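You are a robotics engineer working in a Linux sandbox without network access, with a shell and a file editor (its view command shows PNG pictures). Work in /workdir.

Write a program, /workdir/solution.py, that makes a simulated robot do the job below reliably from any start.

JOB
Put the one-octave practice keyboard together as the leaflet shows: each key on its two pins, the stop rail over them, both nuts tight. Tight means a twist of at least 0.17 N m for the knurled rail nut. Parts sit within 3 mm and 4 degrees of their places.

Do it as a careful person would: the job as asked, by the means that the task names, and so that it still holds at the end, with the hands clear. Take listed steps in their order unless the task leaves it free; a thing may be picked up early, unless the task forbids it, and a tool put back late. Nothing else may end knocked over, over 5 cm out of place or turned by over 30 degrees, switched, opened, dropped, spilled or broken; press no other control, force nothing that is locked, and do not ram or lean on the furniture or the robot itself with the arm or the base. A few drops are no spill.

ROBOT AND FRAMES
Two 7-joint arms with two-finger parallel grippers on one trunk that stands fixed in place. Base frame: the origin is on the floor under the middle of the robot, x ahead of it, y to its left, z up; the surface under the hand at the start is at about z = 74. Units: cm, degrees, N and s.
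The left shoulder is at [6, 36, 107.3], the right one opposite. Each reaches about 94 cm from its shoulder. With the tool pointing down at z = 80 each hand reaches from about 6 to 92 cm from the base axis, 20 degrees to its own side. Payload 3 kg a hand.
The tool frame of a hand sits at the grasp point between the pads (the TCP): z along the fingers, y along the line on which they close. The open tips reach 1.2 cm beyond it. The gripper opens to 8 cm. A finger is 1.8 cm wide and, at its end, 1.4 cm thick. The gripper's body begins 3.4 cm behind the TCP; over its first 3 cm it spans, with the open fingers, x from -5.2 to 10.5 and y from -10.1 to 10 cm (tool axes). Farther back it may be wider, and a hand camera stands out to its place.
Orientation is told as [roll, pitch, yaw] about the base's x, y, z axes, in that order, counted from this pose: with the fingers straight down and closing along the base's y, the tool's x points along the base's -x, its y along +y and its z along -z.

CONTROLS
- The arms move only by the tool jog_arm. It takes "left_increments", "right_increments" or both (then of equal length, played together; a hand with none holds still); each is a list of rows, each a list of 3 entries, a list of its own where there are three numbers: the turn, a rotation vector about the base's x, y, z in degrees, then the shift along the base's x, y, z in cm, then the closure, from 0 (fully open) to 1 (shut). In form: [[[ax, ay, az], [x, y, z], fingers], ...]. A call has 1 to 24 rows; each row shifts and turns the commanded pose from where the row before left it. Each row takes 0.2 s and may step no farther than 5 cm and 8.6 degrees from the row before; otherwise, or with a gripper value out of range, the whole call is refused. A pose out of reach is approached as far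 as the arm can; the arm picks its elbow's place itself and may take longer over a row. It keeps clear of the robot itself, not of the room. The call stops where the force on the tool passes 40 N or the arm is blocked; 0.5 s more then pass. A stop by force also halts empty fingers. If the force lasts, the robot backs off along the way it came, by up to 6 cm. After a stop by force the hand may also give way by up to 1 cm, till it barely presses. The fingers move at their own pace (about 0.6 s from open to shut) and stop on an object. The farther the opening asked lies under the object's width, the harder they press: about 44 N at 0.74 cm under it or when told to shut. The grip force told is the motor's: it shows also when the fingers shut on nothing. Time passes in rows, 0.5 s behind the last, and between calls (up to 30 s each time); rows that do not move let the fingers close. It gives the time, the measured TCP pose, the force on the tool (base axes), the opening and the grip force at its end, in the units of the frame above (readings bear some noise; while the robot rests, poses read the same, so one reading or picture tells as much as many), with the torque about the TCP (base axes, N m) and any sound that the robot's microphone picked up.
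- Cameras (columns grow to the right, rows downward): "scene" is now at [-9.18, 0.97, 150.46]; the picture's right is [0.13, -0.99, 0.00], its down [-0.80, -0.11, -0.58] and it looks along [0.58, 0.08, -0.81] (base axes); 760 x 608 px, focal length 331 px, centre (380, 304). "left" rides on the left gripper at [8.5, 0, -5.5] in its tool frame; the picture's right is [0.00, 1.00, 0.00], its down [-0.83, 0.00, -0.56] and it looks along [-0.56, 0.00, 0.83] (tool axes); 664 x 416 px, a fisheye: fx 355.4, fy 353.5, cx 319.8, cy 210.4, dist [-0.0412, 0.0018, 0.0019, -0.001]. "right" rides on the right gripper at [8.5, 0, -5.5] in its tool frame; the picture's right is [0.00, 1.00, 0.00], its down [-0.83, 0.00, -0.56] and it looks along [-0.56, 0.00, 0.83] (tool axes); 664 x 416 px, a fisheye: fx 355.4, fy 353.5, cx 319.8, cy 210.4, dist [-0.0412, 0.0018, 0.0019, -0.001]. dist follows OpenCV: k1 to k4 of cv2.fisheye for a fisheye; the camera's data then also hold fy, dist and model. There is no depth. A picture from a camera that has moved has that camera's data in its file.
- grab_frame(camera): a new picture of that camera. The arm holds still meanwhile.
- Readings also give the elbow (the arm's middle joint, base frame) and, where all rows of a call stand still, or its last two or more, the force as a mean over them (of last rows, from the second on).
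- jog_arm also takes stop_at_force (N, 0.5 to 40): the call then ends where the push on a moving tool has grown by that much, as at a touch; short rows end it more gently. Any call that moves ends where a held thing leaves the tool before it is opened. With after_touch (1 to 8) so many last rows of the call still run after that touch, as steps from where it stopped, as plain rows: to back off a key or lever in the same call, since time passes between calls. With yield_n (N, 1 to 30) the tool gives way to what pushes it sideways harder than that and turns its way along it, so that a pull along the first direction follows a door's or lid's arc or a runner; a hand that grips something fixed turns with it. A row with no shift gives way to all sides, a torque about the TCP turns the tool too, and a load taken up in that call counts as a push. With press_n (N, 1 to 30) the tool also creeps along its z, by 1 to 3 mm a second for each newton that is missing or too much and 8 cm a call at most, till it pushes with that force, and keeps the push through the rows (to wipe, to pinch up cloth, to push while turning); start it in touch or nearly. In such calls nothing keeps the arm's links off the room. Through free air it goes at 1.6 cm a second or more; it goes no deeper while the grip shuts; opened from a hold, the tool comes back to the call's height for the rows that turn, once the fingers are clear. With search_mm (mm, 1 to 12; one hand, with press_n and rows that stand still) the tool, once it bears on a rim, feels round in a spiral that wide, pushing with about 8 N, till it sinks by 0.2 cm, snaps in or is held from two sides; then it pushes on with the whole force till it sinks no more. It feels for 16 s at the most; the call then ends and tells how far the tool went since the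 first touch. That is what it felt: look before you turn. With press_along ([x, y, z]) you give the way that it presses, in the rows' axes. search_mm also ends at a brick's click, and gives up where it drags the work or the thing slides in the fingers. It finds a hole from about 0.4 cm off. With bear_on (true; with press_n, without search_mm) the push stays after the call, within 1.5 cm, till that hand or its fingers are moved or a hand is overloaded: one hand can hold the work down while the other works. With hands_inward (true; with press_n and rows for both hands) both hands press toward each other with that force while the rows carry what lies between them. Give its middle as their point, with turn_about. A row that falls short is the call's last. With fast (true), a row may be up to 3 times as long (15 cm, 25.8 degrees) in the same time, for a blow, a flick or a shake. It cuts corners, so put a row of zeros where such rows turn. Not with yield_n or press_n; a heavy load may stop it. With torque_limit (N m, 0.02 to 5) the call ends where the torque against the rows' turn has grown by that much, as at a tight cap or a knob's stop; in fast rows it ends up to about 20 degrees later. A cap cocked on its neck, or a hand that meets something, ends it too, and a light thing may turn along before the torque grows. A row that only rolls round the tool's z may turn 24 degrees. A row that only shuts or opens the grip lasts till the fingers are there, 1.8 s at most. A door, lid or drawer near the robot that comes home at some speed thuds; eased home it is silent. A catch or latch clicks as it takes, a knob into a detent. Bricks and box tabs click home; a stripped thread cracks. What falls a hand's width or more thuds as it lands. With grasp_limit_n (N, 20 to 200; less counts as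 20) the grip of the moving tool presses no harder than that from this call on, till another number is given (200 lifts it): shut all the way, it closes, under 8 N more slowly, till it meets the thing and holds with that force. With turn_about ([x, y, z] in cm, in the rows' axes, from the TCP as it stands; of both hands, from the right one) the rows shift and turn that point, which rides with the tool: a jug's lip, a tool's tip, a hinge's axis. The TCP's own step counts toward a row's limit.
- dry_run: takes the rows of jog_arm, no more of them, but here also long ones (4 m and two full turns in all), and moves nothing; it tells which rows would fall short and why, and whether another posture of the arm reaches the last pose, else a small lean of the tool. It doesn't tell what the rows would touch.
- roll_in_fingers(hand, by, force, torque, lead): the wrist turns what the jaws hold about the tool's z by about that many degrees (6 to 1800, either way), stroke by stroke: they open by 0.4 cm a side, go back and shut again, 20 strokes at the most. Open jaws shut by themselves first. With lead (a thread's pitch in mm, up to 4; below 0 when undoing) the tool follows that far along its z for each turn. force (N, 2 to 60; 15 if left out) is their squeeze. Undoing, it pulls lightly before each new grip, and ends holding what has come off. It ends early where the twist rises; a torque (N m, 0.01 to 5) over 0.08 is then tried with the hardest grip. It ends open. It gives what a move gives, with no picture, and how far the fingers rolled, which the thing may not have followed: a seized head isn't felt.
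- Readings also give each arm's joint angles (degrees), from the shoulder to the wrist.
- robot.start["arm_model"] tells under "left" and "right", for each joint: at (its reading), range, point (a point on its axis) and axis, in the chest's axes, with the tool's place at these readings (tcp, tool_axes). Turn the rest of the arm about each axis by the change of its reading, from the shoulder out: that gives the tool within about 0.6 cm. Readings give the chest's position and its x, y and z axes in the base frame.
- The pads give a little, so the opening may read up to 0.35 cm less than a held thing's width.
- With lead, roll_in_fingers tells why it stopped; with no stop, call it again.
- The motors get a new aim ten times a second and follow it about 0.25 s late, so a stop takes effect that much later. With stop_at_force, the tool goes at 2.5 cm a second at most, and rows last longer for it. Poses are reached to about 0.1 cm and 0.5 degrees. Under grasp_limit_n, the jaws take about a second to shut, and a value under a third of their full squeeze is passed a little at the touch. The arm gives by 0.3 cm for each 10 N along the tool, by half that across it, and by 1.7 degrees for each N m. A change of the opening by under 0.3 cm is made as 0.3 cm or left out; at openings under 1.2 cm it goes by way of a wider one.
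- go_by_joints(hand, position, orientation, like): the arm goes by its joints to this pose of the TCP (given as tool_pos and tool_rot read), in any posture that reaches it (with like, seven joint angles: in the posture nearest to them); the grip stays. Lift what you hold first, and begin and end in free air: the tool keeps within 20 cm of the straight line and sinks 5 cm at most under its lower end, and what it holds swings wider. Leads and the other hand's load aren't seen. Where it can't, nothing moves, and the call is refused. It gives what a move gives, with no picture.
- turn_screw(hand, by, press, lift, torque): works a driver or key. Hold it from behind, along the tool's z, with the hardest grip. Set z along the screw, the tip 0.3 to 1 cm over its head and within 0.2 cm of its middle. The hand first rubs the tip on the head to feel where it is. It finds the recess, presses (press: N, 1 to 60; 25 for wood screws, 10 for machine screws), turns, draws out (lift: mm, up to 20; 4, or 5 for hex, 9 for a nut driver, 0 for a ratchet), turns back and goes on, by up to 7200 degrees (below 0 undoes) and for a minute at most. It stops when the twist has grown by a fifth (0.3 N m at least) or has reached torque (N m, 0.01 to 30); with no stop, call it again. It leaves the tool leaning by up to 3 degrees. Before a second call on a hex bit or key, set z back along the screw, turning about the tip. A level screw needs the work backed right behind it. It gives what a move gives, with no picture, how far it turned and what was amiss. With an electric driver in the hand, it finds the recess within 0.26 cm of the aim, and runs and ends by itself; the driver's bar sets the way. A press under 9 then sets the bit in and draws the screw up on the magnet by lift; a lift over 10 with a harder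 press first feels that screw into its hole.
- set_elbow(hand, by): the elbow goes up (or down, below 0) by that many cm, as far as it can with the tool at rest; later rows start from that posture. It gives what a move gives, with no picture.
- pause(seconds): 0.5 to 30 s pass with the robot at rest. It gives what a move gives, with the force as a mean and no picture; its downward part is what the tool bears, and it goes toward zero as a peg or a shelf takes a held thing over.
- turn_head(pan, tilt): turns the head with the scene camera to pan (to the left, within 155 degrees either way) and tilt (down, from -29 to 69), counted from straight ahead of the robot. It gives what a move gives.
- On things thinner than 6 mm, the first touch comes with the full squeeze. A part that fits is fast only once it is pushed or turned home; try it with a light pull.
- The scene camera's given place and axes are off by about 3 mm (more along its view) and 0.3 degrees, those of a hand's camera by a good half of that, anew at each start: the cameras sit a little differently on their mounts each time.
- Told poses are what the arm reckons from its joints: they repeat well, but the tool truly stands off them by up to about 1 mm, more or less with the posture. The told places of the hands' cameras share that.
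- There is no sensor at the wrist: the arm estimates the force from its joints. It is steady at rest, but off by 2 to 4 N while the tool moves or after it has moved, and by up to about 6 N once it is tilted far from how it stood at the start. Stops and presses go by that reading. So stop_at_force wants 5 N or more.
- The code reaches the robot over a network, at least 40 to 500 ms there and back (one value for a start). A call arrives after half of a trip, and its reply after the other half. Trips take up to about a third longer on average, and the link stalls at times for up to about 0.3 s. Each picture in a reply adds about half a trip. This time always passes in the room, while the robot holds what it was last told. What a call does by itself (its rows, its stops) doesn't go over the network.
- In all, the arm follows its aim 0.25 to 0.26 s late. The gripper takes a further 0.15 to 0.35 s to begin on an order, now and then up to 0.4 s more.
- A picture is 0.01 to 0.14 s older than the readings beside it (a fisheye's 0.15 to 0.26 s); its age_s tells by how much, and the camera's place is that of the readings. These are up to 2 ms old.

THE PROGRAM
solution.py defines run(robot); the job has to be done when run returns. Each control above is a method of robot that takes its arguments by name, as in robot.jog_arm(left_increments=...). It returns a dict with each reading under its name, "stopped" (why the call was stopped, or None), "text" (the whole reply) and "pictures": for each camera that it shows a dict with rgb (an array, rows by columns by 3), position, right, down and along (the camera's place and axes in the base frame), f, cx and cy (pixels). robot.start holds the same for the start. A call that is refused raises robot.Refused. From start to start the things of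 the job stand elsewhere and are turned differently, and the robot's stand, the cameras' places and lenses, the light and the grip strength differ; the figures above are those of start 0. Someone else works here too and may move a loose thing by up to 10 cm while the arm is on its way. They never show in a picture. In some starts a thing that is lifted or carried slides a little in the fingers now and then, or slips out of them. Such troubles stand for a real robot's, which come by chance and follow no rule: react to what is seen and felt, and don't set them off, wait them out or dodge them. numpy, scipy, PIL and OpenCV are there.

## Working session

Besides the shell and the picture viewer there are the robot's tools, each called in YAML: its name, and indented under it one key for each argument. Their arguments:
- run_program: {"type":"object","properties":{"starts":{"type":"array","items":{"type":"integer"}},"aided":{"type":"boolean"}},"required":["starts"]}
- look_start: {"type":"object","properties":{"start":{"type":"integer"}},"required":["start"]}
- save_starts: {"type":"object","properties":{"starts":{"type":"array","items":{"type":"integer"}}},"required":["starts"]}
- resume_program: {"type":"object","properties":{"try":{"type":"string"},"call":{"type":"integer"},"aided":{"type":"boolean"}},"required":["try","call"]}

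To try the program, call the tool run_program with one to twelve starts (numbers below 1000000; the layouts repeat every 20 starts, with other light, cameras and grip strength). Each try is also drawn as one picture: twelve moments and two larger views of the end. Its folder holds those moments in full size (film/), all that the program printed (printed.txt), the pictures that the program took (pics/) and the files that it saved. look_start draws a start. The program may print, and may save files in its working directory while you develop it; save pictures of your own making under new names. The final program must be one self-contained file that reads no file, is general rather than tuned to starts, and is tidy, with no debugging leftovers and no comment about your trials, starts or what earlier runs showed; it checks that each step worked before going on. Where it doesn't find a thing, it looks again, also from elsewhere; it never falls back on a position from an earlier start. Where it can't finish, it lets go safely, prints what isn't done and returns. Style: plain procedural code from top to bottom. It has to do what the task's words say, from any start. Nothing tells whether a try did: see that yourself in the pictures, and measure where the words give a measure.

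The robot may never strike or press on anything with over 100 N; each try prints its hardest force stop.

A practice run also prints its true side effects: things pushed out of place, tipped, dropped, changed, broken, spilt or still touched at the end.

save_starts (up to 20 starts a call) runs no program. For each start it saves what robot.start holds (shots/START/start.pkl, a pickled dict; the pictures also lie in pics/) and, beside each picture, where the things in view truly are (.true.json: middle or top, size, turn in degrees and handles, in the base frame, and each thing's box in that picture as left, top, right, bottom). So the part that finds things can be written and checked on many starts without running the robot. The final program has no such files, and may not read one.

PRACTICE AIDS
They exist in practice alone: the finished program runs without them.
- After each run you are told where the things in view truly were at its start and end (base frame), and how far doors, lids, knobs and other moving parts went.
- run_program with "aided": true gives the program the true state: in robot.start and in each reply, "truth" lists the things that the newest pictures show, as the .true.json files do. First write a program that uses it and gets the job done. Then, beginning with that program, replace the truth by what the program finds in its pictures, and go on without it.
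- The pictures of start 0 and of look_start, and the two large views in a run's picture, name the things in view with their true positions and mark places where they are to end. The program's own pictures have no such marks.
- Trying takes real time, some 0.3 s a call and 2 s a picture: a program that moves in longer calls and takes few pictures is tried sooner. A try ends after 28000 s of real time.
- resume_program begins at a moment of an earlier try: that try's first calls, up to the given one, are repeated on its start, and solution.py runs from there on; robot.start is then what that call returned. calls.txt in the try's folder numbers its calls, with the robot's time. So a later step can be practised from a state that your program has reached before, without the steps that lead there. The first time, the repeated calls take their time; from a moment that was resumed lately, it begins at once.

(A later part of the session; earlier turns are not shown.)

```bash
cd /workdir; cat src/c_fit.py src/d_locate.py
```

```text
# ---------------------------------------------------------------- fitting outlines

# Across an edge, going outward: which channels change, and whether the sign is known.
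BRIGHT = (-1, 0, 0, 1)
DARK = (1, 0, 0, 1)
GREEN_FELT = (0, 1, 0, 1)
RED_FELT = (0, -1, 0, 1)
BRASS = (0, -1, 1, 1)
BUSHING = (0.7, -0.5, 0, 1)
ANY = (1, 1, 1, 0)


def line(start, end, outward, look, rim=False, step=0.3):
    """Rows of point, direction, outward, look and whether it only shows as a silhouette."""
    count = max(3, int(norm(np.subtract(end, start)) / step) + 1)
    along = np.subtract(end, start) / norm(np.subtract(end, start))
    return [[*point, *along, *outward, *look, rim] for point in np.linspace(start, end, count)]


def circle(centre, radius, look, count):
    return [[centre[0] + radius * c, centre[1] + radius * s, centre[2], -s, c, 0, c, s, 0, *look, False]
            for c, s in ring(1, count)]


def sides(half, start, end, z, look, middle=0.0, rim=False, step=0.3):
    return [row for s in (-1, 1) for row in
            line((middle + s * half, start, z), (middle + s * half, end, z), (s, 0, 0), look, rim, step)]


def across(left, right, y, z, facing, look, rim=False, step=0.12):
    return line((left, y, z), (right, y, z), (0, facing, 0), look, rim, step)


def outline(kind):
    """The edges of a thing that show in a picture."""
    if kind == 'nut':
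        return np.array(circle((0, 0, 0), 1.25, BRASS, 36) + circle((0, 0, 0), 0.3, DARK, 12))
    if kind == 'rail':
        rows = sides(0.885, -11, 11, 0, ANY, rim=True)
        for s in (-1, 1):
            rows += across(-0.6, 0.6, 11.4 * s, 0, s, ANY) + circle((0, STUD_X * s, 0), 0.37, ANY, 14)
        return np.array(rows)
    if kind == 'frame':
        rows = sides(11.347, -13.6, 13.6, 5.11, ANY, rim=True, step=0.45)
        for s, key in ((-1, 'C'), (1, 'B')):
            if key in dict(state['fitted']):
                rows += line((8.45 * s, -12.4, 5.11), (8.45 * s, 13, 5.11), (-s, 0, 0), BRIGHT, True, 0.45)
        rows += sides(8.34, -11, -4.7, 2.09, GREEN_FELT, step=0.45)
        rows += sides(8.34, 11.2, 12.4, 3.18, GREEN_FELT, step=0.45)
        for left, right in ((-11, -8.9), (8.9, 11)):
            rows += across(left, right, 14.04, 5.11, 1, ANY, True, 0.2)
            rows += across(left, right, -14.0, 5.11, -1, ANY, True, 0.2)
        for y, z, facing, look in ((-11.465, 2.09, -1, GREEN_FELT), (-4.18, 2.09, 1, GREEN_FELT),
                                   (2.71, 3.18, -1, RED_FELT), (3.51, 3.18, 1, RED_FELT), (10.79, 3.18, -1, GREEN_FELT)):
            rows += across(-7.8, 7.8, y, z, facing, look, True, 0.45)
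        return np.array(rows)
    rows = across(-0.4, 0.4, 10.2, 0, 1, BRIGHT)
    rows += across(-0.12, 0.12, -0.32, 0, -1, DARK, step=0.04) + across(-0.12, 0.12, 0.32, 0, 1, DARK, step=0.04)
    rows += sides(0.38, -0.22, 0.22, 0, BUSHING, step=0.08)
    if kind == 'black':
        rows += sides(0.46, -10.1, -3.5, 1.1, DARK, rim=True, step=0.2) + across(-0.3, 0.3, -3.3, 1.1, 1, DARK, True, 0.08)
        return np.array(rows + sides(0.61, -2.8, 9.9, 0, BRIGHT, step=0.45))
    rows += sides(0.61, -10.4, 9.9, 0, BRIGHT) + across(-0.4, 0.4, -2.8, 0, 1, BRIGHT)
    if kind in WHITE_SLOTS:
        middle = head_offset(kind)
        rows += sides(1.1, -15.5, -11.1, 0, BRIGHT, middle)
        rows += across(middle - 0.85, middle + 0.85, -15.8, 0, -1, BRIGHT, step=0.2)
    return np.array(rows)


def stud_edges(eye):
    """The sides of the two studs as they stand out from where the eye is."""
    rows = []
    for x, side in itertools.product((-STUD_X, STUD_X), (-1, 1)):
        outward = np.cross((0, 0, side), eye - (x, STUD_Y, 0))
        outward /= norm(outward)
        foot = (x, STUD_Y, 0) + 0.3 * outward
        rows += line(foot + (0, 0, 5.5), foot + (0, 0, 7.7), outward, ANY, step=0.2)
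    return rows


def body(kind):
    """The boxes that a thing is made of."""
    if kind == 'nut':
        return [((-1.25, -1.25, -1.5), (1.25, 1.25, 0))]
    if kind == 'rail':
        return [((-0.9, -11.4, -1.4), (0.9, 11.4, 0))]
    if kind == 'frame':
        boxes = [((8.4, -14.05, 0), (11.35, 14.05, 5.1)), ((-11.35, -14.05, 0), (-8.4, 14.05, 5.1)),
                 ((-8.4, -14, 0), (8.4, -13, 3.1))]
        return boxes + [((x - 0.3, STUD_Y - 0.3, 5), (x + 0.3, STUD_Y + 0.3, STUD_TOP)) for x in (-STUD_X, STUD_X)]
    if kind == 'black':
        return [((-0.61, -10.6, -1.8), (0.61, 10.2, 0)), ((-0.55, -10.5, 0), (0.55, -3.25, 1.1))]
    middle = head_offset(kind) if kind in WHITE_SLOTS else 0.0
    return [((-0.61, -10.8, -1.8), (0.61, 10.2, 0)), ((middle - 1.1, -15.8, -1.8), (middle + 1.1, -10.8, 0))]


def seen_edges(view, edges, T, kind, covers):
    """The edge rows that the view can show, with the thing at T in the camera's axes."""
    eye = inv(T)[:3, 3]
    if kind == 'frame':
        edges = np.vstack([edges, stud_edges(eye)])
    points, outward = edges[:, :3], edges[:, 6:9]
    seen = in_sight(view, apply(T, points))
    seen &= (edges[:, 13] == 0) | (((eye - points) * outward).sum(1) < 0.05 * (eye[2] - points[:, 2]))
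    seen &= ~crosses(eye, points + (0, 0, 0.1) + 0.15 * (eye - points) / norm(eye - points, axis=1)[:, None],
                     body(kind)[:3])
    for cover, place in list(covers) + view['load']:
        local = inv(place) @ eye_of(view) @ T
        boxes = [(np.subtract(low, (0.12, 0.12, 0)), np.add(high, (0.12, 0.12, 0))) for low, high in body(cover)]
        seen &= ~crosses(apply(local, eye), apply(local, points), boxes)
    return edges[seen]


def find_edges(view, edges, T, reach):
    """Searches across each edge for the sharpest step: its pixel, normal and strength."""
    uv = pixels(view, apply(T, edges[:, :3]))
    along = pixels(view, apply(T, edges[:, :3] + 0.02 * edges[:, 3:6])) - uv
    along /= norm(along, axis=1)[:, None] + 1e-12
    normal = np.c_[-along[:, 1], along[:, 0]]
    outward = pixels(view, apply(T, edges[:, :3] + 0.02 * edges[:, 6:9])) - uv
    normal *= np.sign((normal * outward).sum(1))[:, None]
    steps = np.arange(-reach - 2, reach + 2.01, 0.5)
    grid = (uv[:, None, None] + steps[:, None, None] * normal[:, None, None]
            + np.array([-1.5, 0, 1.5])[:, None] * along[:, None, None])
    profile = sample(view['channels'], grid.reshape(len(uv), -1, 2)).reshape(len(uv), len(steps), 3, 3).mean(2)
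    slope = 2 * gaussian_filter1d(profile, 1.6, axis=1, order=1) * edges[:, None, 9:12]
    strength = np.where(edges[:, 12:13] > 0, np.maximum(slope.sum(2), 0), norm(slope, axis=2))
    score = strength / (gaussian_filter1d(profile[..., 0], 3, axis=1) + 20) * np.exp(-0.5 * (steps / reach) ** 2)
    score[:, 1:-1] *= strength[:, 1:-1] >= np.maximum(strength[:, :-2], strength[:, 2:])
    best, rows = score[:, 4:-4].argmax(1) + 4, np.arange(len(uv))
    before, peak, after = (strength[rows, best + k] for k in (-1, 0, 1))
    offset = steps[best] + 0.5 * np.clip((after - before) / (2 * np.maximum(2 * peak - before - after, 1e-6)), -1, 1)
    return uv + offset[:, None] * normal, normal, peak * (score[rows, best] > 0)


def adjust(kind, views, place, spread, reaches, covers=()):
    """Fits the numbers x, of prior spread about zero, so that place(x, i) puts the outline on view i.

    Returns x and the share of the edges that were met. Long sides often lie against their like, so fewer do.
    """
    edges, spread = outline(kind), np.asarray(spread, float)
    x, met = np.zeros(len(spread)), []
    for reach in reaches:
        normal_matrix, gradient, met = np.diag(spread ** -2), x / spread ** 2, []
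        for i, view in enumerate(views):
            T = place(x, i)
            seen = seen_edges(view, edges, T, kind, covers)
            if len(seen) < 6:
                continue
            found, normal, strength = find_edges(view, seen, T, reach)
            misses = np.array([((pixels(view, apply(place(x + step, i), seen[:, :3])) - found) * normal).sum(1)
                               for step in np.vstack([0 * x, 1e-3 * np.eye(len(x))])])
            miss, slopes = misses[0], (misses[1:] - misses[0]) / 1e-3
            weight = ramp(strength, 1.5, 5.5) / (1 + (miss / (reach / 3)) ** 2) / 1.5 ** 2
            normal_matrix += (slopes * weight) @ slopes.T
            gradient = gradient + slopes @ (weight * miss)
            met.append(np.c_[np.abs(seen[:, 4]) > 0.7, (strength > 2) & (np.abs(miss) < 1.3)])
        x = x - np.linalg.solve(normal_matrix, gradient)
    lengthwise, met = np.vstack(met + [np.zeros((0, 2), bool)]).T
    return x, min(met[~lengthwise].sum() / max(6, (~lengthwise).sum()),
                  1.5 * met[lengthwise].sum() / max(6, lengthwise.sum()))


def fit(kind, views, base, spread, reach, inner=np.eye(4), covers=()):
    """The pose base @ small move @ inner that fits the views, and how well it does."""
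    cameras = [inv(eye_of(view)) @ base for view in views]
    reaches = [r for r in (20, 14, 10, 7, 5) if r <= reach] + [4, 3, 2, 2]
    x, quality = adjust(kind, views, lambda x, i: cameras[i] @ nudge(x) @ inner, spread, reaches, covers)
    return base @ nudge(x) @ inner, quality

# ---------------------------------------------------------------- the survey

def fit_lying(kind, view, T, reach, covers=()):
    """Fits a part that lies on the table. It starts from a few turns, as a shadow can pass for an edge."""
    fits = []
    for turn in (0, 3, -3):
        start = T @ pose((np.radians(turn) * 5, 0, 0), (0, 0, turn))
        fits.append(fit(kind, [view], start, (0.7, 0.7, 0.03, 0.05, 0.05, 2.5), reach, covers=covers))
        if fits[-1][1] > 0.92 or kind == 'nut':
            break
    return max(fits, key=lambda entry: entry[1])


def best_view(views, T, points):
    """The view that shows most of these points of a thing, from nearest by."""
    def merit(view):
        seen = apply(inv(eye_of(view)) @ T, points)
        return in_sight(view, seen).mean() - 0.01 * norm(seen, axis=1).mean()
    return max(views, key=merit)


def blot(mask, T, boxes, margin):
    """Marks a thing's footprint in a map."""
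    for low, high in boxes:
        corners = spots((low[0] - margin, high[0] + margin), (low[1] - margin, high[1] + margin))
        cells = (apply(T, np.c_[corners, np.zeros(4)])[:, :2] - MAP_ORIGIN) * MAP_SCALE
        cv2.fillConvexPoly(mask, np.rint(cells[[0, 1, 3, 2], ::-1]).astype(np.int32), 1)


def near(share, cells):
    return cv2.dilate(share, np.ones((2 * cells + 1, 2 * cells + 1))) > 0.5


def name_white_keys(keys, views, names):
    """Gives each white key the name whose dot is most like its own."""
    costs = np.zeros((len(keys), len(names)))
    for i, key in enumerate(keys):
        view = best_view(views, key['pose'], [(0, y, 0) for y in (-15, -14, -13, -8, -3, 0)])
        T = fit_lying('white', view, key['pose'], 5)[0]
        cell = np.clip(np.rint((T[:2, 3] - MAP_ORIGIN) * MAP_SCALE).astype(int), 0, np.subtract(MAP_SHAPE, 1))
        for j, name in enumerate(names):
            dot = np.c_[ring(0.65, 16) + (head_offset(name), -13.8), np.zeros(16)]
            tint = tints(sample(view['rgb'], pixels(view, apply(inv(eye_of(view)) @ T, dot))))
            costs[i, j] = norm(np.median(tint - view['table'][tuple(cell)], axis=0)[1:] - DOT_TINTS[name])
    for i, j in zip(*linear_sum_assignment(costs)):
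        keys[i]['kind'] = names[j]


def read_table(views, wanted):
    """Finds the frame, the leaflet and the wanted kinds of loose part in the views."""
    classes = classify(map_table(views))
    found, taken = {'parts': []}, np.zeros(MAP_SHAPE, np.uint8)
    coarse = (np.indices(MAP_SHAPE) % 2 == 0).all(0)
    for kind, anchors, least in (('frame', near(classes['brown', 1.7], 0) & coarse, 0.4),
                                 ('leaflet', near(classes['pale', 0.0], 1) & near(classes['green', 0.0], 1), 0.45)):
        for score, *place in best_matches(classes, kind, anchors, 1, 8):
            if score > least:
                found[kind] = lying(kind, *place)
    if 'frame' in found:
        blot(taken, found['frame'], [((-11.4, -14.1), (11.4, 14.1))], 0)
    if 'leaflet' in found:
        blot(taken, found['leaflet'], [((-21, 0), (21, 40))], 0)
    names = [name for name in WHITE_SLOTS if name in wanted]
    for kind, count, anchors in (('white', len(names), near(classes['yellow', 1.7], 2)),
                                 ('black', wanted.count('black'), near(classes['yellow', 1.7], 2)),
                                 ('rail', wanted.count('rail'), near(classes['brown', 1.7], 0)),
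                                 ('nut', wanted.count('nut'), near(classes['brass', 1.7], 2))):
        for score, *place in best_matches(classes, kind, anchors & (taken == 0), count + 4, 1.5) if count else []:
            T = lying(kind, *place)
            cell = np.rint((np.array(place[:2]) - MAP_ORIGIN) * MAP_SCALE).astype(int)
            if count == 0 or score < 0.45 or taken[tuple(cell)]:
                continue
            T, quality = fit_lying(kind, best_view(views, T, outline(kind)[::5, :3]), T, 7)
            note('   found', kind, '%.2f %.2f' % (score, quality), T[:2, 3], round(yaw_of(T)))
            if quality > 0.4:
                found['parts'].append({'kind': kind, 'pose': T})
                blot(taken, T, body(kind), 0.3)
                count -= 1
    name_white_keys([part for part in found['parts'] if part['kind'] == 'white'], views, names)
    return found
```

```bash
cd /workdir; cat src/e_move.py src/f_plan.py
```

```text
# ---------------------------------------------------------------- moving the arms

ARM_REACH = 70.3
WRIST_RANGE = (-197, 107)
TRAVEL_HEIGHT = TABLE + 11.0


def call(control, **arguments):
    state['reply'] = getattr(state['robot'], control)(**arguments)
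    return state['reply']


def tool(hand):
    T = np.eye(4)
    T[:3, :3] = Rotation.from_euler('xyz', state['reply'][hand + '_tool_rot'], degrees=True).as_matrix()
    T[:3, 3] = state['reply'][hand + '_tool_pos']
    return T @ DOWN


def gap(hand):
    return state['reply'][hand + '_finger_gap']


def look(hand):
    return make_view(state['robot'].grab_frame(camera=hand)['pictures'][hand], hand, gap(hand))


def tool_in(view):
    """The tool's pose when the picture was taken."""
    return view['told'] @ inv(state['lens'][view['hand']])


def hand_pose(xyz, heading=0.0, pitch=0.0):
    return pose(xyz, (0, 0, heading)) @ pose(turn=(0, pitch, 0)) @ DOWN


def camera_at(hand, xyz, heading=0.0, pitch=0.0):
    """The tool pose that puts the hand's camera at a point."""
    return hand_pose(xyz, heading, pitch) @ pose(-state['lens'][hand][:3, 3])


def raised(T, by):
    return pose((0, 0, by)) @ T


def backed(T, by):
    return T @ pose((0, 0, -by))


def shoulder(hand):
    return np.array([6.0, 36.0 * SIDE[hand], 107.3])


def wrist_offset(hand, T):
    """From the shoulder to where the forearm meets the tool's axis."""
    return apply(T, (0, 0, -21.0)) - shoulder(hand)


def bearing(hand, T):
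    offset = wrist_offset(hand, T)
    return np.degrees(np.arctan2(offset[1], offset[0]))


def wrist_angle(hand, T):
    """The last joint's angle at this tool pose."""
    middle = np.mean(WRIST_RANGE)
    return middle + wrap(SIDE[hand] * (yaw_of(T) - bearing(hand, T)) - middle)


def heading_of(hand, T):
    """The tool's yaw, counted on through the wrist's whole range."""
    return bearing(hand, T) + SIDE[hand] * wrist_angle(hand, T)


def spare_reach(hand, T):
    """How much farther than this pose the arm could stretch; below zero where it cannot get there."""
    offset = wrist_offset(hand, T)
    axial = offset @ T[:3, 2]
    stretch = np.hypot(axial, np.sqrt(offset @ offset - axial ** 2) - 8.8)
    return ARM_REACH - stretch if WRIST_RANGE[0] < wrist_angle(hand, T) < WRIST_RANGE[1] else -9.0


def line_of_poses(hand, start, end, step=4.0):
    """Poses from start to end that turn the way the wrist can."""
    first, last = heading_of(hand, start), heading_of(hand, end)
    tilt = pose(turn=(0, 0, -first)) @ start
    tilting = turn_of(pose(turn=(0, 0, -last)) @ end @ inv(tilt))
    count = int(max(norm(end[:3, 3] - start[:3, 3]) / step, np.hypot(last - first, norm(tilting)) / 7.5)) + 1
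    poses = []
    for t in np.linspace(0, 1, count + 1):
        T = pose(turn=(0, 0, first + t * (last - first))) @ pose(turn=t * tilting) @ tilt
        T[:3, 3] = start[:3, 3] + t * (end[:3, 3] - start[:3, 3])
        poses.append(T)
    return poses


def rows_through(hand, targets, step):
    rows, closure = [], 1 - state['opening'][hand] / OPEN
    for start, end in zip([tool(hand)] + targets, targets):
        poses = line_of_poses(hand, start, end, step)
        rows += [[turn_of(B @ inv(A)).tolist(), (B - A)[:3, 3].tolist(), closure] for A, B in zip(poses, poses[1:])]
    return rows + [[[0, 0, 0], [0, 0, 0], closure]]


def move(hand, *targets, step=4.0, touch=None):
    """Moves through the poses. With touch (N) it tells whether it got there untouched."""
    rows = rows_through(hand, list(targets), step)
    for first in range(0, len(rows), 24):
        arguments = {hand + '_increments': rows[first:first + 24]}
        if touch:
            arguments['stop_at_force'] = touch
        stopped = call('jog_arm', **arguments)['stopped']
        note('STOP', stopped) if stopped else None
        if stopped and touch:
            return False
        if stopped:
            raise Trouble(f'the {hand} arm was stopped: {stopped}')
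    if norm(tool(hand)[:3, 3] - targets[-1][:3, 3]) > 1.0:
        note('SHORT', [(T[:3, 3], round(yaw_of(T)), round(wrist_angle(hand, T)), round(spare_reach(hand, T), 1)) for T in targets], state['reply']['text'])
        raise Trouble(f'the {hand} arm fell short')
    return True


def raise_elbow(hand):
    """The elbow sinks sideways over many moves, until the shoulder's joints reach their ends."""
    sideways = np.cross((0, 0, 1), wrist_offset(hand, tool(hand)))
    lean = (state['reply'][hand + '_elbow'] - shoulder(hand)) @ sideways / norm(sideways)
    note('    lean %.0f' % lean, hand, state['reply'][hand + '_joint angles'], round(wrist_angle(hand, tool(hand))), tool(hand)[:3, 3])
    if abs(lean) > 7:
        call('set_elbow', hand=hand, by=40)
        note('    ELBOW', state['reply'][hand + '_elbow'], state['reply'][hand + '_joint angles'])


def set_fingers(hand, opening):
    state['opening'][hand] = opening
    call('jog_arm', **{hand + '_increments': [[[0, 0, 0], [0, 0, 0], 1 - opening / OPEN]] * 5})


def park(hand):
    """Takes the hand out to its own side, and turns the shoulder back if it has wound itself up."""
    place = (46, 58 * SIDE[hand], 104)
    if norm(tool(hand)[:3, 3] - place) > 2:
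        state['opening'][hand] = OPEN
        travel(hand, hand_pose(place))
    if abs(state['reply'][hand + '_joint angles'][0]) > 80:
        call('go_by_joints', hand=hand, position=list(place), orientation=[0, 0, 0], like=[-28, -5, 0, 130, 0, 55, -28])
        note('    JOINTS', state['reply'][hand + '_joint angles'], state['reply']['time'])


def take_turn(hand):
    """Gets the other hand out of this one's way."""
    park('left' if hand == 'right' else 'right')
    if abs(state['reply'][hand + '_joint angles'][0]) > 100:
        park(hand)
    state['hand'] = hand


# ---------------------------------------------------------------- keeping clear

def hand_boxes(opening):
    """The hand as boxes in the tool's axes; each reaches far back, which covers the way in."""
    boxes = [((-2.2, -10.2, -20), (2.2, 10.2, -3.3)), ((-3.3, -10.3, -20), (3.3, 10.3, -5.0)),
             ((-5.4, -3, -20), (10.6, 3, -3.5)), ((-7, -7, -30), (7, 7, -12))]
    for above_tip, thickness in ((0, 1.43), (1.7, 1.65), (2.0, 1.9), (2.3, 2.15), (2.7, 2.4), (3.1, 2.62)):
        for side in (1, -1):
            ys = sorted((side * opening / 2, side * (opening / 2 + thickness)))
            boxes.append(((-0.95, ys[0], -20), (0.95, ys[1], TIP - above_tip)))
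    return np.array(boxes)


def top_points(kind, T):
    """Points along the upper edges of a thing."""
    if kind == 'leaflet':
        across_up = spots(np.arange(-21.5, 21.6, 1), np.arange(0, 31, 1.5))
        front = np.c_[across_up[:, 0], across_up[:, 1] * 0.5, across_up[:, 1] * 0.866]
        return apply(T, np.vstack([front, front * (1, -1, 1) + (0, 31, 0)]))
    points = []
    for low, high in body(kind):
        xs, ys = (np.linspace(low[i], high[i], int((high[i] - low[i]) / 0.6) + 2) for i in (0, 1))
        points += [(x, y, high[2]) for x, y in np.vstack([spots(xs, ys[[0, -1]]), spots(xs[[0, -1]], ys)])]
    return apply(T, points)


def obstacles(but=None):
    things = [('frame', state['frame']), ('leaflet', state['leaflet'])] + seated()
    things += [(part['kind'], part['pose']) for part in state['parts'] if part is not but]
    return np.vstack([top_points(kind, T) for kind, T in things])


def seated():
    return [(kind, state['frame'] @ T) for kind, T in state['fitted']]


def clearance(boxes, T, points):
    """The least distance from the points to the boxes at T, up to 3 cm."""
    boxes, local = np.asarray(boxes, float), apply(inv(T), points)
    local = local[((local > boxes[:, 0].min(0) - 3) & (local < boxes[:, 1].max(0) + 3)).all(1)]
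    outside = np.maximum(boxes[:, 0] - local[:, None], local[:, None] - boxes[:, 1])
    return (norm(np.maximum(outside, 0), axis=2) + np.minimum(outside.max(2), 0)).min(initial=3.0)


def lowest(boxes, T):
    corners = [corner for low, high in boxes for corner in itertools.product(*zip(low, high))]
    return apply(T, corners)[:, 2].min()


def within_reach(hand, T):
    """The pose, drawn back towards the shoulder until the arm gets there and the leaflet leaves room."""
    leaflet = top_points('leaflet', state['leaflet'])
    back = (shoulder(hand) - T[:3, 3]) * (1, 1, 0)
    for _ in range(30):
        if spare_reach(hand, T) > 1.5 and clearance(hand_boxes(OPEN), T, leaflet) > 2:
            break
        T = pose(back / norm(back)) @ T
    return T


def travel(hand, goal, load=None):
    """Goes up, over and down to the goal, and does its turning where the leaflet leaves room."""
    if tool(hand)[2, 3] > TRAVEL_HEIGHT - 2.5:
        raise_elbow(hand)
    start, boxes = tool(hand), hand_boxes(state['opening'][hand])
    leaflet = top_points('leaflet', state['leaflet']) if 'leaflet' in state else np.zeros((0, 3))
    ends = [raised(T, max(0, TRAVEL_HEIGHT - T[2, 3])) for T in (start, goal)]
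    if load:
        ends = [raised(T, max(0, TABLE + 8.8 - lowest(body(load['kind']), T @ load['held']))) for T in ends]
    routes = []
    for back in (0, 6, 12, 18, 24):
        route = [pose((-np.clip(T[0, 3] - 38, 0, back), 0, 0)) @ T for T in ends]
        route = [ends[0], *route, ends[1]]
        poses = [T for A, B in zip(route, route[1:]) for T in line_of_poses(hand, A, B)[1:]]
        room = min(clearance(boxes, T, leaflet) for T in poses)
        if load:
            room = min([room] + [clearance(body(load['kind']), T @ load['held'], leaflet) for T in poses])
        routes.append((min(room, 2.0) - 0.01 * back, route))
        if room > 2:
            break
    route = [start] + max(routes, key=lambda entry: entry[0])[1]
    move(hand, *[B for A, B in zip(route, route[1:]) if norm(A - B) > 0.05 and norm(B - goal) > 0.05], goal)


# ---------------------------------------------------------------- choosing a grip

WIDTH = {'black': 1.22, 'rail': 1.78, 'nut': 2.6, **{name: 1.22 for name in WHITE_SLOTS}}


def grip_pose(grip, rolled=True):
    """The tool's pose in the part's axes. A rolled grip rights the part as the fingers close."""
    return (pose((0, grip['along'], -grip['depth']), (0, 0, grip['spin']))
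            @ pose(turn=(grip['roll'] * rolled, 0, 0)) @ pose(turn=(0, grip['pitch'], 0))
            @ DOWN @ pose((0, 0, -TIP)))


def grips(kind):
    """The ways to take a part, the plainest first."""
    if kind == 'nut':
        places = [(0, spin, 0) for spin in range(0, 360, 15)]
    elif kind == 'rail':
        places = [(-s * along, 90 * s, abs(along - 4)) for s in (1, -1) for along in (3.5, 4, 5, 6)]
    else:
        places = [(along, spin, 0.4 * abs(along - 3.5) + 5 * (spin < 0))
                  for along in (1.8, 2.6, 3.5, 4.5, 5.5, 6.5, 7.5) for spin in (90, -90)]
    leans = [(0, 0, 0)] + [(0, s * a, 1 + a / 4) for s in (1, -1) for a in (8, 15, 22, 30)]
    leans += [(s * a, 0, 1 + a / 3) for s in (1, -1) for a in (6, 10, 13, 16, 20)]
    options = [dict(along=along, spin=spin, roll=roll, pitch=pitch, depth=depth, opening=WIDTH[kind] + play,
                    cost=cost + more + 8 * (0.95 - depth) + 2 * (1 - play))
               for along, spin, cost in places for roll, pitch, more in leans
               for depth in (0.95, 0.75) for play in (1.0, 0.55)]
    return sorted(options, key=lambda grip: grip['cost'])


def grip_penalty(hand, grip, T, points):
    """How poor the grip is for a part that lies at T; infinite where it won't do."""
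    at = T @ grip_pose(grip)
    reach = min(spare_reach(hand, at), spare_reach(hand, raised(at, 9)))
    if reach < 0:
        return np.inf
    boxes = hand_boxes(grip['opening'])
    room = min(clearance(boxes, at, points), lowest(boxes, at) - TABLE + 0.2)
    return 25 * max(0.45 - room, 0) + 50 * max(0.1 - room, 0) + max(1.5 - reach, 0) if room > -0.15 else np.inf


def seats(kind, where):
    """The poses in the frame's axes that the part may end in."""
    if kind == 'nut':
        return [pose((STUD_X * where, STUD_Y, CHEEK_TOP + 1.4 + 1.5), (0, 0, spin)) for spin in range(0, 360, 15)]
    if kind == 'rail':
        return [pose((0, STUD_Y, CHEEK_TOP + 1.4), (0, 0, spin)) for spin in (-90, 90)]
    return [pose(((where - 5.5) * PITCH, BALANCE_Y, KEY_BED + HEIGHT[kind]))]


def seat_for(hand, kind, where, grip):
    """The seat that this grip can bring the part to, or None. Over a nut the camera stays above the keys."""
    if kind == 'nut' and (grip['roll'] or grip['pitch'] or grip['depth'] < 0.9):
        return None
    options = []
    for seat in seats(kind, where):
        at = state['frame'] @ seat @ grip_pose(grip, False)
        if min(spare_reach(hand, raised(at, by)) for by in (0, 6)) > 0.5:
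            inward = -where * at[:3, 0] @ state['frame'][:3, 0]
            cost = -abs(inward) - 0.1 * inward if kind == 'nut' else abs(wrist_angle(hand, at) + 45)
            options.append((cost, seat))
    return min(options, key=lambda option: option[0])[1] if options else None


def best_grip(hand, kind, T, points, allowed):
    """The cheapest allowed grip on a part at T, with its cost."""
    best, best_cost = None, np.inf
    for grip in grips(kind):
        if grip['cost'] >= best_cost:
            break
        cost = grip['cost'] + grip_penalty(hand, grip, T, points)
        if kind == 'nut':
            cost += abs(wrist_angle(hand, T @ grip_pose(grip)) + 45) / 200
        if cost < best_cost and allowed(grip):
            best, best_cost = grip, cost
    return best_cost, best


def direct_plans(part, where, T, points):
    """For each hand, the best grip that takes the part from T straight to its seat."""
    plans = []
    for hand in SIDE:
        def allowed(grip, hand=hand):
            return seat_for(hand, part['kind'], where, grip) is not None
        cost, grip = best_grip(hand, part['kind'], T, points, allowed)
        if grip:
            plans.append(dict(part=part, hand=hand, grip=grip, allowed=allowed, rest=None,
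                              cost=cost - 0.05 * SIDE[hand] * T[1, 3]))
    return plans


def resting_places(part, points):
    """Free places among the things on the table, the roomiest and most central first."""
    kind, hull = part['kind'], state['table']
    flat = points[points[:, 2] < TABLE + 12] * (1, 1, 0)
    places = []
    for x, y in spots(np.arange(36, 80, 3), np.arange(-54, 55, 3)):
        for yaw in (0,) if kind == 'nut' else (-90, 0, 90, 180):
            T = lying(kind, x, y, yaw_of(state['frame']) + 90 + yaw)
            ends = apply(T, [corner for box in body(kind) for corner in box])
            if all(cv2.pointPolygonTest(hull, (float(p[0]), float(p[1])), False) > 0 for p in ends):
                room = clearance(body(kind), T, flat + (0, 0, TABLE + 0.5))
                if room > 2.5:
                    places.append((np.hypot(x - 52, y) / 10 + (yaw != -90) - 2 * room, T))
    return [T for _, T in sorted(places, key=lambda place: place[0])]


def plan_by_way_of_the_table(part, where, points):
    """A grip that brings the part to a free place from where it can be taken to its seat."""
    kind, plans = part['kind'], []
    for rest in resting_places(part, points)[:40]:
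        onward = min((plan['cost'] for plan in direct_plans(part, where, rest, points)), default=np.inf)
        if onward > 4:
            continue
        for hand in SIDE:
            def allowed(grip, hand=hand, rest=rest):
                return grip_penalty(hand, dict(grip, roll=0), rest, points) < 3
            cost, grip = best_grip(hand, kind, part['pose'], points, allowed)
            if grip:
                plans.append(dict(part=part, hand=hand, grip=grip, allowed=allowed, rest=rest, cost=cost + 10))
        if plans:
            break
    return plans


def make_plan(kind, where):
    """Chooses which part to take, with which hand and grip."""
    parts = [part for part in state['parts'] if part['kind'] == kind]
    plans = [plan for part in parts for plan in direct_plans(part, where, part['pose'], obstacles(part))]
    if min((plan['cost'] for plan in plans), default=np.inf) > 14:
        plans += [plan for part in parts for plan in plan_by_way_of_the_table(part, where, obstacles(part))]
    if not plans:
        raise Trouble(f'no way to take the {kind}')
    return min(plans, key=lambda plan: plan['cost'])
```

```bash
cd /workdir; cat src/g_steps.py
```

```text
# ---------------------------------------------------------------- looking the table over

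SURVEY_ROUNDS = (
    (((46, 20, 117), 30), ((48, 44, 117), 28), ((62, 46, 117), 16), ((60, 19, 117), 14)),
    (((40, 8, 114), 34), ((40, 34, 112), 34), ((54, 56, 112), 24), ((66, 34, 114), 22), ((58, 4, 116), 22)),
)


def survey(wanted):
    """Finds the frame, the leaflet and the loose parts; looks from elsewhere while any is missing."""
    views = []
    for places in SURVEY_ROUNDS:
        for hand in SIDE:
            take_turn(hand)
            state['opening'][hand] = OPEN
            for (x, y, z), pitch in places:
                travel(hand, camera_at(hand, (x, y * SIDE[hand], z), 0, pitch))
                views.append(look(hand))
        found = read_table(views, wanted)
        note('survey', [part['kind'] for part in found['parts']], 'frame' in found, 'leaflet' in found)
        state.update(found)
        if len(found['parts']) == len(wanted) and 'frame' in found and 'leaflet' in state:
            break
    if 'frame' not in found or 'leaflet' not in state:
        raise Trouble('the frame or the leaflet is not to be seen')
    find_frame([best_view([view for view in views if view['hand'] == hand], state['frame'], outline('frame')[::9, :3])
                for hand in SIDE], sure=False)
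    if 'table' not in state:
        things = [top_points(part['kind'], part['pose']) for part in state['parts']]
        points = np.vstack(things + [top_points('frame', state['frame'])])
        state['table'] = cv2.convexHull(points[:, :2].astype(np.float32))


def find_frame(views, sure=True):
    """Follows the frame in pictures; the pose it gives also holds the arm's own small errors."""
    T, quality = fit('frame', views, state['frame'], (0.15, 0.15, 0.05, 0.06, 0.06, 0.4), 5, covers=seated())
    note('  frame q%.2f' % quality, difference(state['frame'], T))
    if not sure or quality < 0.55 or (np.abs(difference(state['frame'], T)[[0, 1, 5]]) > (0.25, 0.25, 0.45)).any():
        wide = fit('frame', views, state['frame'], (1, 1, 0.05, 0.06, 0.06, 3), 20, covers=seated())
        note('  frame wide q%.2f' % wide[1], difference(state['frame'], wide[0]))
        if wide[1] > quality - 0.05:
            T, quality = wide
    if quality < 0.35:
        raise Trouble('the frame is not where it was')
    state['frame'] = lying('frame', *T[:2, 3], yaw_of(T))
    return T


def calibrate(hand):
    """Works out how the hand's camera sits on its mount, from views of the frame in several turns."""
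    state['opening'][hand] = OPEN
    centre = state['frame'][:3, 3]
    poses = [camera_at(hand, centre + (-4, 0, 32), 0, 30)]
    poses += [hand_pose(centre + (0, 0, 15), -turn * SIDE[hand]) for turn in (0, 60, 120, 180)]
    views = []
    for T in poses:
        travel(hand, within_reach(hand, T))
        views.append(look(hand))
    frame = state['frame']

    def place(x, i):
        return inv(views[i]['told'] @ nudge(x[3:9]) @ nudge(x[9 + 6 * i:])) @ frame @ pose((*x[:2], 0), (0, 0, x[2]))

    spread = [0.5, 0.5, 1.5] + [0.2, 0.2, 0.3, 0.2, 0.2, 0.2] + [0.04, 0.04, 0.04, 0.05, 0.05, 0.05] * len(views)
    x, quality = adjust('frame', views, place, spread, (14, 10, 7, 5, 4, 3, 2, 2), seated())
    note('mount', hand, x[:9], quality)
    if quality < 0.5:
        raise Trouble('the frame is not where it was')
    state['mount'][hand] = nudge(x[3:9])
    state['frame'] = frame @ pose((*x[:2], 0), (0, 0, x[2]))
    state['calibrated'].add(hand)


# ---------------------------------------------------------------- picking up

def find_again(view, part, reach):
    """Brings a loose part's pose up to date; tells whether the view shows it about where it was."""
    covers = [(near['kind'], near['pose']) for near in state['parts'] if near is not part]
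    T, quality = fit_lying(part['kind'], view, part['pose'], reach, covers + [('frame', state['frame'])])
    note('  close', part['kind'], 'q%.2f' % quality, difference(part['pose'], T))
    if quality > 0.55:
        part['pose'] = lying(part['kind'], *T[:2, 3], yaw_of(part['pose'] if part['kind'] == 'nut' else T))
    return quality > 0.55


def look_closely(hand, part, grip):
    """Looks at the part and its neighbours from just above it."""
    at = part['pose'] @ grip_pose(dict(grip, roll=0))
    state['opening'][hand] = OPEN
    travel(hand, raised(at, 9))
    view = look(hand)
    if not find_again(view, part, 14):
        raise Trouble(f"the {part['kind']} is not where it was")
    for near in state['parts']:
        if near is not part and clearance(body(near['kind']), near['pose'], top_points(part['kind'], part['pose'])) < 3:
            find_again(view, near, 7)


def pick(hand, part, grip):
    """Takes the part and lifts it; gives the load, with its pose in the tool's axes."""
    kind, at = part['kind'], part['pose'] @ grip_pose(grip)
    state['opening'][hand] = grip['opening']
    travel(hand, backed(at, 6))
    if not move(hand, backed(at, 2.4), step=0.5, touch=10):
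        raise Trouble(f'the fingers met something on the way to the {kind}')
    if not find_again(look(hand), part, 10) or norm((part['pose'] @ grip_pose(grip) - at)[:3, 3]) > 0.5:
        raise Trouble(f'the {kind} has been moved')
    at = part['pose'] @ grip_pose(grip)
    if not move(hand, backed(at, 1.6), at, step=0.45, touch=8):
        raise Trouble(f'the fingers met something on the way to the {kind}')
    note('  at', difference(at, tool(hand)))
    held = inv(tool(hand)) @ at @ inv(grip_pose(grip, False))
    load = dict(kind=kind, grip=grip, held=pose((0, -held[1, 3], 0)) @ held, taken_from=part['pose'])
    set_fingers(hand, 0)
    note('  gap', gap(hand))
    if abs(gap(hand) - WIDTH[kind]) > 0.3:
        set_fingers(hand, max(gap(hand) + 0.6, grip['opening']))
        raise Trouble(f'the fingers missed the {kind}')
    state['parts'] = [loose for loose in state['parts'] if loose is not part]
    state['load'] = load
    move(hand, raised(tool(hand), 2), step=1)
    lifted = part['pose'] @ grip_pose(grip, False)
    move(hand, raised(tool(hand), 4), raised(lifted, TRAVEL_HEIGHT - lifted[2, 3]), step=3)
    measure_load(look(hand), load)
    return load


def measure_load(view, load):
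    """Brings the load's pose in the fingers up to date, as it may have slid."""
    kind = load['kind']
    if view['gap'] < WIDTH[kind] - 0.4:
        raise Trouble(f'the {kind} slipped out')
    free = (0.4, 0.1, 0.15, 0.5, 0.5 if kind == 'nut' else 2, 0.5)
    tries = [(0, 0, (0.05, 0.03, 0.03, 0.2, 0.3, 0.1), 3)] if 'quality' in load else []
    tries += [(0, 0, free, 7)]
    tries += [(shift, pitch, free, 14) for pitch in (0, 5, -5, 10, -10, 16, -16, 23, -23)
              for shift in (0, 0.7, -0.7, 1.5, -1.5, 2.5, -2.5)]
    for shift, pitch, spread, reach in tries:
        T, quality = fit(kind, [view], tool_in(view), spread, reach, pose((shift, 0, 0), (0, pitch, 0)) @ load['held'])
        held = inv(tool_in(view)) @ T
        note('  held q%.2f' % quality, difference(np.eye(4), held @ inv(load['held'])))
        if quality > 0.58:
            load.update(held=held, quality=quality)
            view['load'] = [(kind, T)]
            return T
    raise Trouble(f'the {kind} is not to be made out in the fingers')


def let_go(hand, load):
    set_fingers(hand, gap(hand) + 0.6)
    state['load'] = None
    move(hand, backed(tool(hand), 4), raised(backed(tool(hand), 4), 3), step=2)


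def put_down(hand, load, rest):
    """Lays the load on the table."""
    travel(hand, raised(rest @ inv(load['held']), 9), load)
    measure_load(look(hand), load)
    at = rest @ inv(load['held'])
    move(hand, raised(at, 1.5), step=2)
    move(hand, raised(at, -0.1), step=0.3, touch=6)
    let_go(hand, load)
    state['parts'].append({'kind': load['kind'], 'pose': rest})


# ---------------------------------------------------------------- setting a part in its place

ASIDE = [(0, 0, 0), (0, 0, 0), (0, -0.1, 0), (0, 0.1, 0), (0.09, 0, 0), (-0.09, 0, 0)]


def marks(kind):
    """The points of a part that have to meet pins or studs."""
    if kind == 'nut':
        return np.array([(0, 0, -1.5)])
    if kind == 'rail':
        return np.array([(0, -STUD_X, -1.4), (0, STUD_X, -1.4)])
    return np.array([(0, 0, -HEIGHT[kind]), (0, -8.8 if kind == 'black' else -13.3, -HEIGHT[kind])])


def release_pose(load, seat):
    """The part's pose in the frame's axes when the fingers have to let go, short of its neighbours.

    A key goes in nose down, so that it is on both its pins by then.
    """
    kind = load['kind']
    if kind == 'nut':
        return raised(seat, 0.55)
    tips = apply(inv(load['held']), [(x, y, TIP) for x in (-0.9, 0.9) for y in (-2.3, 2.3)])
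    if kind == 'rail':
        return raised(seat, max(0.0, 6.35 - apply(seat, tips)[:, 2].min()))
    tilt = 0.0
    for _ in range(8):
        T = seat @ pose((0, 0, -1.3), (tilt, 0, 0)) @ pose((0, 0, 1.3))
        T = raised(T, 5.35 - apply(T, tips)[:, 2].min())
        tilt = np.clip(tilt + 3 * (apply(T, marks(kind))[1, 2] - 3.45), 0, 6)
    return T


def misfit(kind, T, goal):
    """For each mark of a part at T, how far it is from where it is at the goal: across, along, up."""
    return (apply(T, marks(kind)) - apply(goal, marks(kind))) @ goal[:3, :3]


def line_up(hand, load, goal):
    """Corrects the arm until the load's marks stand over the goal's."""
    for attempt in range(8):
        error = misfit(load['kind'], tool(hand) @ load['held'], goal)
        note('   line', error.ravel())
        if (np.abs(error) < np.array((0.035, 0.05, 0.12)) * (1 + 0.1 * attempt)).all():
            return
        share = 1.0 if np.abs(error).max() > 0.15 else 0.6
        move(hand, tool(hand) @ nudge(share * difference(tool(hand), goal @ inv(load['held']))))


def feel_down(hand, load, start, end):
    """Lines the load up at the start and lowers it gently; tells whether it reached the end."""
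    line_up(hand, load, start)
    move(hand, end @ inv(start) @ tool(hand), step=0.25, touch=6)
    error = misfit(load['kind'], measure_load(look(hand), load), end)
    note('  in', error.ravel(), state['reply'][hand + '_wrist_force'])
    return (np.abs(error) < (0.25, 0.3, 0.45 if load['kind'] == 'nut' else 0.25)).all()


def sight(hand, load):
    """A picture in which the load has been measured."""
    view = look(hand)
    measure_load(view, load)
    return view


def lower_onto_pins(hand, load, seat):
    """Lowers a key onto its pins or a nut onto its stud, and tries a little aside where it catches."""
    over, short = (2.2, 1.3) if load['kind'] == 'nut' else (5.4, 2.15)
    travel(hand, state['frame'] @ raised(release_pose(load, seat), over) @ inv(load['held']), load)
    for aside in ASIDE:
        goal = find_frame([sight(hand, load)]) @ release_pose(load, seat)
        move(hand, raised(goal, over) @ inv(load['held']), raised(goal, short) @ inv(load['held']), step=1.5)
        goal = find_frame([sight(hand, load)]) @ pose(aside) @ release_pose(load, seat)
        if feel_down(hand, load, raised(goal, short), goal):
            return
        move(hand, raised(tool(hand), over - (tool(hand) @ load['held'] - goal)[2, 3]), step=1.5)
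    raise Trouble(f"the {load['kind']} does not go into its place")


def lower_rail(hand, load, seat):
    """Threads the rail onto the stud under the camera, then lets its far end down onto the other."""
    on_studs, views = raised(seat, STUD_TOP - CHEEK_TOP), []
    for beside in (2.5, -2.5):
        travel(hand, state['frame'] @ on_studs @ pose((beside, 0, 1.3)) @ inv(load['held']), load)
        views.append(sight(hand, load))
    frame = find_frame(views)
    end = np.sign(apply(inv(load['held']), state['lens'][hand][:3, 3])[1])
    hole = pose((0, end * STUD_X, -1.4))

    def tipped(near, far, aside, swing=0.0):
        turn = np.degrees(np.array([end * (near - far), 0, swing]) / (2 * STUD_X))
        return frame @ pose(aside) @ on_studs @ hole @ pose((0, 0, near), turn) @ inv(hole)

    for aside in ASIDE:
        if feel_down(hand, load, tipped(0.4, 1.3, aside), tipped(-0.5, 0.4, aside)):
            break
        move(hand, raised(tool(hand), 0.5))
    else:
        raise Trouble('the rail does not go onto the first stud')
    for swing in (0, 0.12, -0.12, 0, 0.24, -0.24, 0.36, -0.36):
        if feel_down(hand, load, tipped(-0.5, 0.4, aside, swing), tipped(-0.7, -0.6, aside, swing)):
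            drop = (tool(hand) @ load['held'] - frame @ release_pose(load, seat))[2, 3]
            move(hand, raised(tool(hand), -drop), step=0.25, touch=8)
            note('  down', misfit('rail', tool(hand) @ load['held'], frame @ seat).ravel())
            return
    raise Trouble('the rail does not go onto the second stud')


def find_in_place(hand, kind, seat, grip):
    """Looks for the part at its seat, from more than one side if need be; gives its pose or None."""
    first = {'black': -1.5, 'rail': -3.5, 'nut': 0}.get(kind, -8) if grip['spin'] > 0 or kind == 'nut' else 3
    state['opening'][hand] = OPEN
    seen = None
    for along, beside, height in ((first, 0, 8), (first - 2, 2.5, 10), (first + 2, -2.5, 7)):
        at = state['frame'] @ seat @ grip_pose(dict(grip, along=along, roll=0))
        travel(hand, raised(at @ pose((0, beside, 0)), height))
        view = look(hand)
        goal = find_frame([dict(view, load=[(kind, state['frame'] @ seat)])]) @ seat
        T, quality = fit(kind, [view], goal, (0.15, 0.2, 0.3, 1.0, 0.3, 0.6), 10)
        note('  seat q%.2f' % quality, misfit(kind, T, goal).ravel())
        if quality > 0.55:
            seen = misfit(kind, T, goal)
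            if is_home(seen):
                break
    return seen


def is_home(error):
    return error is not None and (np.abs(error) < (0.25, 0.3, 0.35)).all()


def tighten(hand, seat):
    """Runs the nut down its stud until it takes the twist, and does not turn on under it a second time."""
    for _ in range(10):
        reply = call('roll_in_fingers', hand=hand, by=720, force=15, torque=TWIST, lead=THREAD_MM)
        note('  roll', reply['stopped'], reply['fingers rolled'], reply['strokes'], reply[hand + '_joint angles'][6], apply(inv(state['frame'] @ seat), tool(hand)[:3, 3]), reply[hand + '_tool_rot'], reply[hand + '_torque'], reply['time'])
        state['load'], state['opening'][hand] = None, gap(hand)
        if 'twist' in (reply['stopped'] or '') and reply['fingers rolled'] < 90:
            move(hand, raised(tool(hand), 4))
            return
        under = pose((*tool(hand)[:2, 3], TABLE + seat[2, 3] + 0.3))
        T, quality = fit('nut', [look(hand)], under, (0.1, 0.1, 0.4, 0.1, 0.1, 0.1), 14)
        note('  nut q%.2f' % quality, difference(state['frame'] @ seat, T))
        if quality < 0.55:
            raise Trouble('the nut is not on its stud')
        move(hand, hand_pose(T[:3, 3] + (0, 0, TIP - 0.95), yaw_of(tool(hand))), step=0.4, touch=10)
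    raise Trouble('the nut does not get tight')


def fetch(kind, where):
    """Picks a part up with a grip that can bring it to its seat; gives the hand and its load."""
    for _ in range(4):
        plan = make_plan(kind, where)
        hand, part = plan['hand'], plan['part']
        note(kind, where, hand, {k: round(v, 2) for k, v in plan['grip'].items() if v}, plan['rest'] is not None, state['reply']['time'])
        take_turn(hand)
        if hand not in state['calibrated']:
            calibrate(hand)
        look_closely(hand, part, plan['grip'])
        grip = best_grip(hand, kind, part['pose'], obstacles(part), plan['allowed'])[1]
        if grip:
            note('  grip', {k: round(v, 2) for k, v in grip.items() if v})
            load = pick(hand, part, grip)
            if plan['rest'] is None:
                return hand, load
            put_down(hand, load, plan['rest'])
    raise Trouble(f'no way to take the {kind}')


def take_up_again(kind):
    """Tells whether an earlier attempt has left the part in its place. Round a nut the fingers are set anew."""
    hand, seat, grip = state['placing']
    take_turn(hand)
    error = find_in_place(hand, kind, seat, grip)
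    if kind != 'nut' or error is None:
        return is_home(error)
    at = raised(state['frame'] @ seat @ grip_pose(grip), error[0, 2])
    state['opening'][hand] = grip['opening']
    travel(hand, raised(at, 3))
    return move(hand, at, step=0.4, touch=8)


def install(kind, where):
    """One step of the leaflet."""
    if not (state['placing'] and take_up_again(kind)):
        state['placing'] = None
        hand, load = fetch(kind, where)
        seat = seat_for(hand, kind, where, load['grip'])
        state['placing'] = hand, seat, load['grip']
        (lower_rail if kind == 'rail' else lower_onto_pins)(hand, load, seat)
        if kind != 'nut':
            let_go(hand, load)
    hand, seat, grip = state['placing']
    if kind == 'nut':
        tighten(hand, seat)
    if not is_home(find_in_place(hand, kind, seat, grip)):
        raise Trouble(f'the {kind} is not seated')
    state['fitted'].append((kind, seat))
    state['placing'] = None


def clear_hand():
    """Lays what the working hand holds back on the table and draws the hand away."""
    hand, load = state['hand'], state['load']
    if load and gap(hand) > 0.5:
        move(hand, raised(tool(hand), 3), step=1)
        travel(hand, raised(load['taken_from'] @ inv(load['held']), 8), load)
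        move(hand, raised(tool(hand), -8.2), step=0.4, touch=6)
        let_go(hand, load)
        state['placing'] = None
    state['load'] = None
    if tool(hand)[2, 3] < TRAVEL_HEIGHT:
        move(hand, backed(tool(hand), 5), step=2)


# ---------------------------------------------------------------- the job

STEPS = [('C', 0), ('D', 2), ('E', 4), ('black', 1), ('black', 3), ('F', 5), ('G', 7), ('A', 9), ('B', 11),
         ('black', 6), ('black', 8), ('black', 10), ('rail', 0), ('nut', -1), ('nut', 1)]


def assemble():
    """Takes the steps in order; after a mishap it looks the table over anew and tries again."""
    failures, surveyed = 0, False
    while len(state['fitted']) < len(STEPS) and failures < 5:
        remaining = STEPS[len(state['fitted']):]
        try:
            if not surveyed:
                clear_hand()
                survey([kind for kind, _ in remaining])
                surveyed = True
            install(*remaining[0])
            failures = 0
        except (Trouble, state['robot'].Refused) as trouble:
            print('Trying again:', trouble)
            note('TROUBLE', trouble, state['reply']['time'])
            failures, surveyed = failures + 1, False


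def run(robot):
    state.clear()
    state.update(robot=robot, reply=robot.start, fitted=[], parts=[], load=None, placing=None, hand='left',
                 calibrated=set(), opening={hand: OPEN for hand in SIDE}, mount={hand: np.eye(4) for hand in SIDE})
    state['lens'] = {hand: inv(tool(hand)) @ camera_pose(robot.start['pictures'][hand]) for hand in SIDE}
    assemble()
    try:
        clear_hand()
        for hand in SIDE:
            park(hand)
    except (Trouble, robot.Refused) as trouble:
        print('The hands are not clear:', trouble)
    for kind, where in STEPS[len(state['fitted']):]:
        print('Not done:', kind, where)
```

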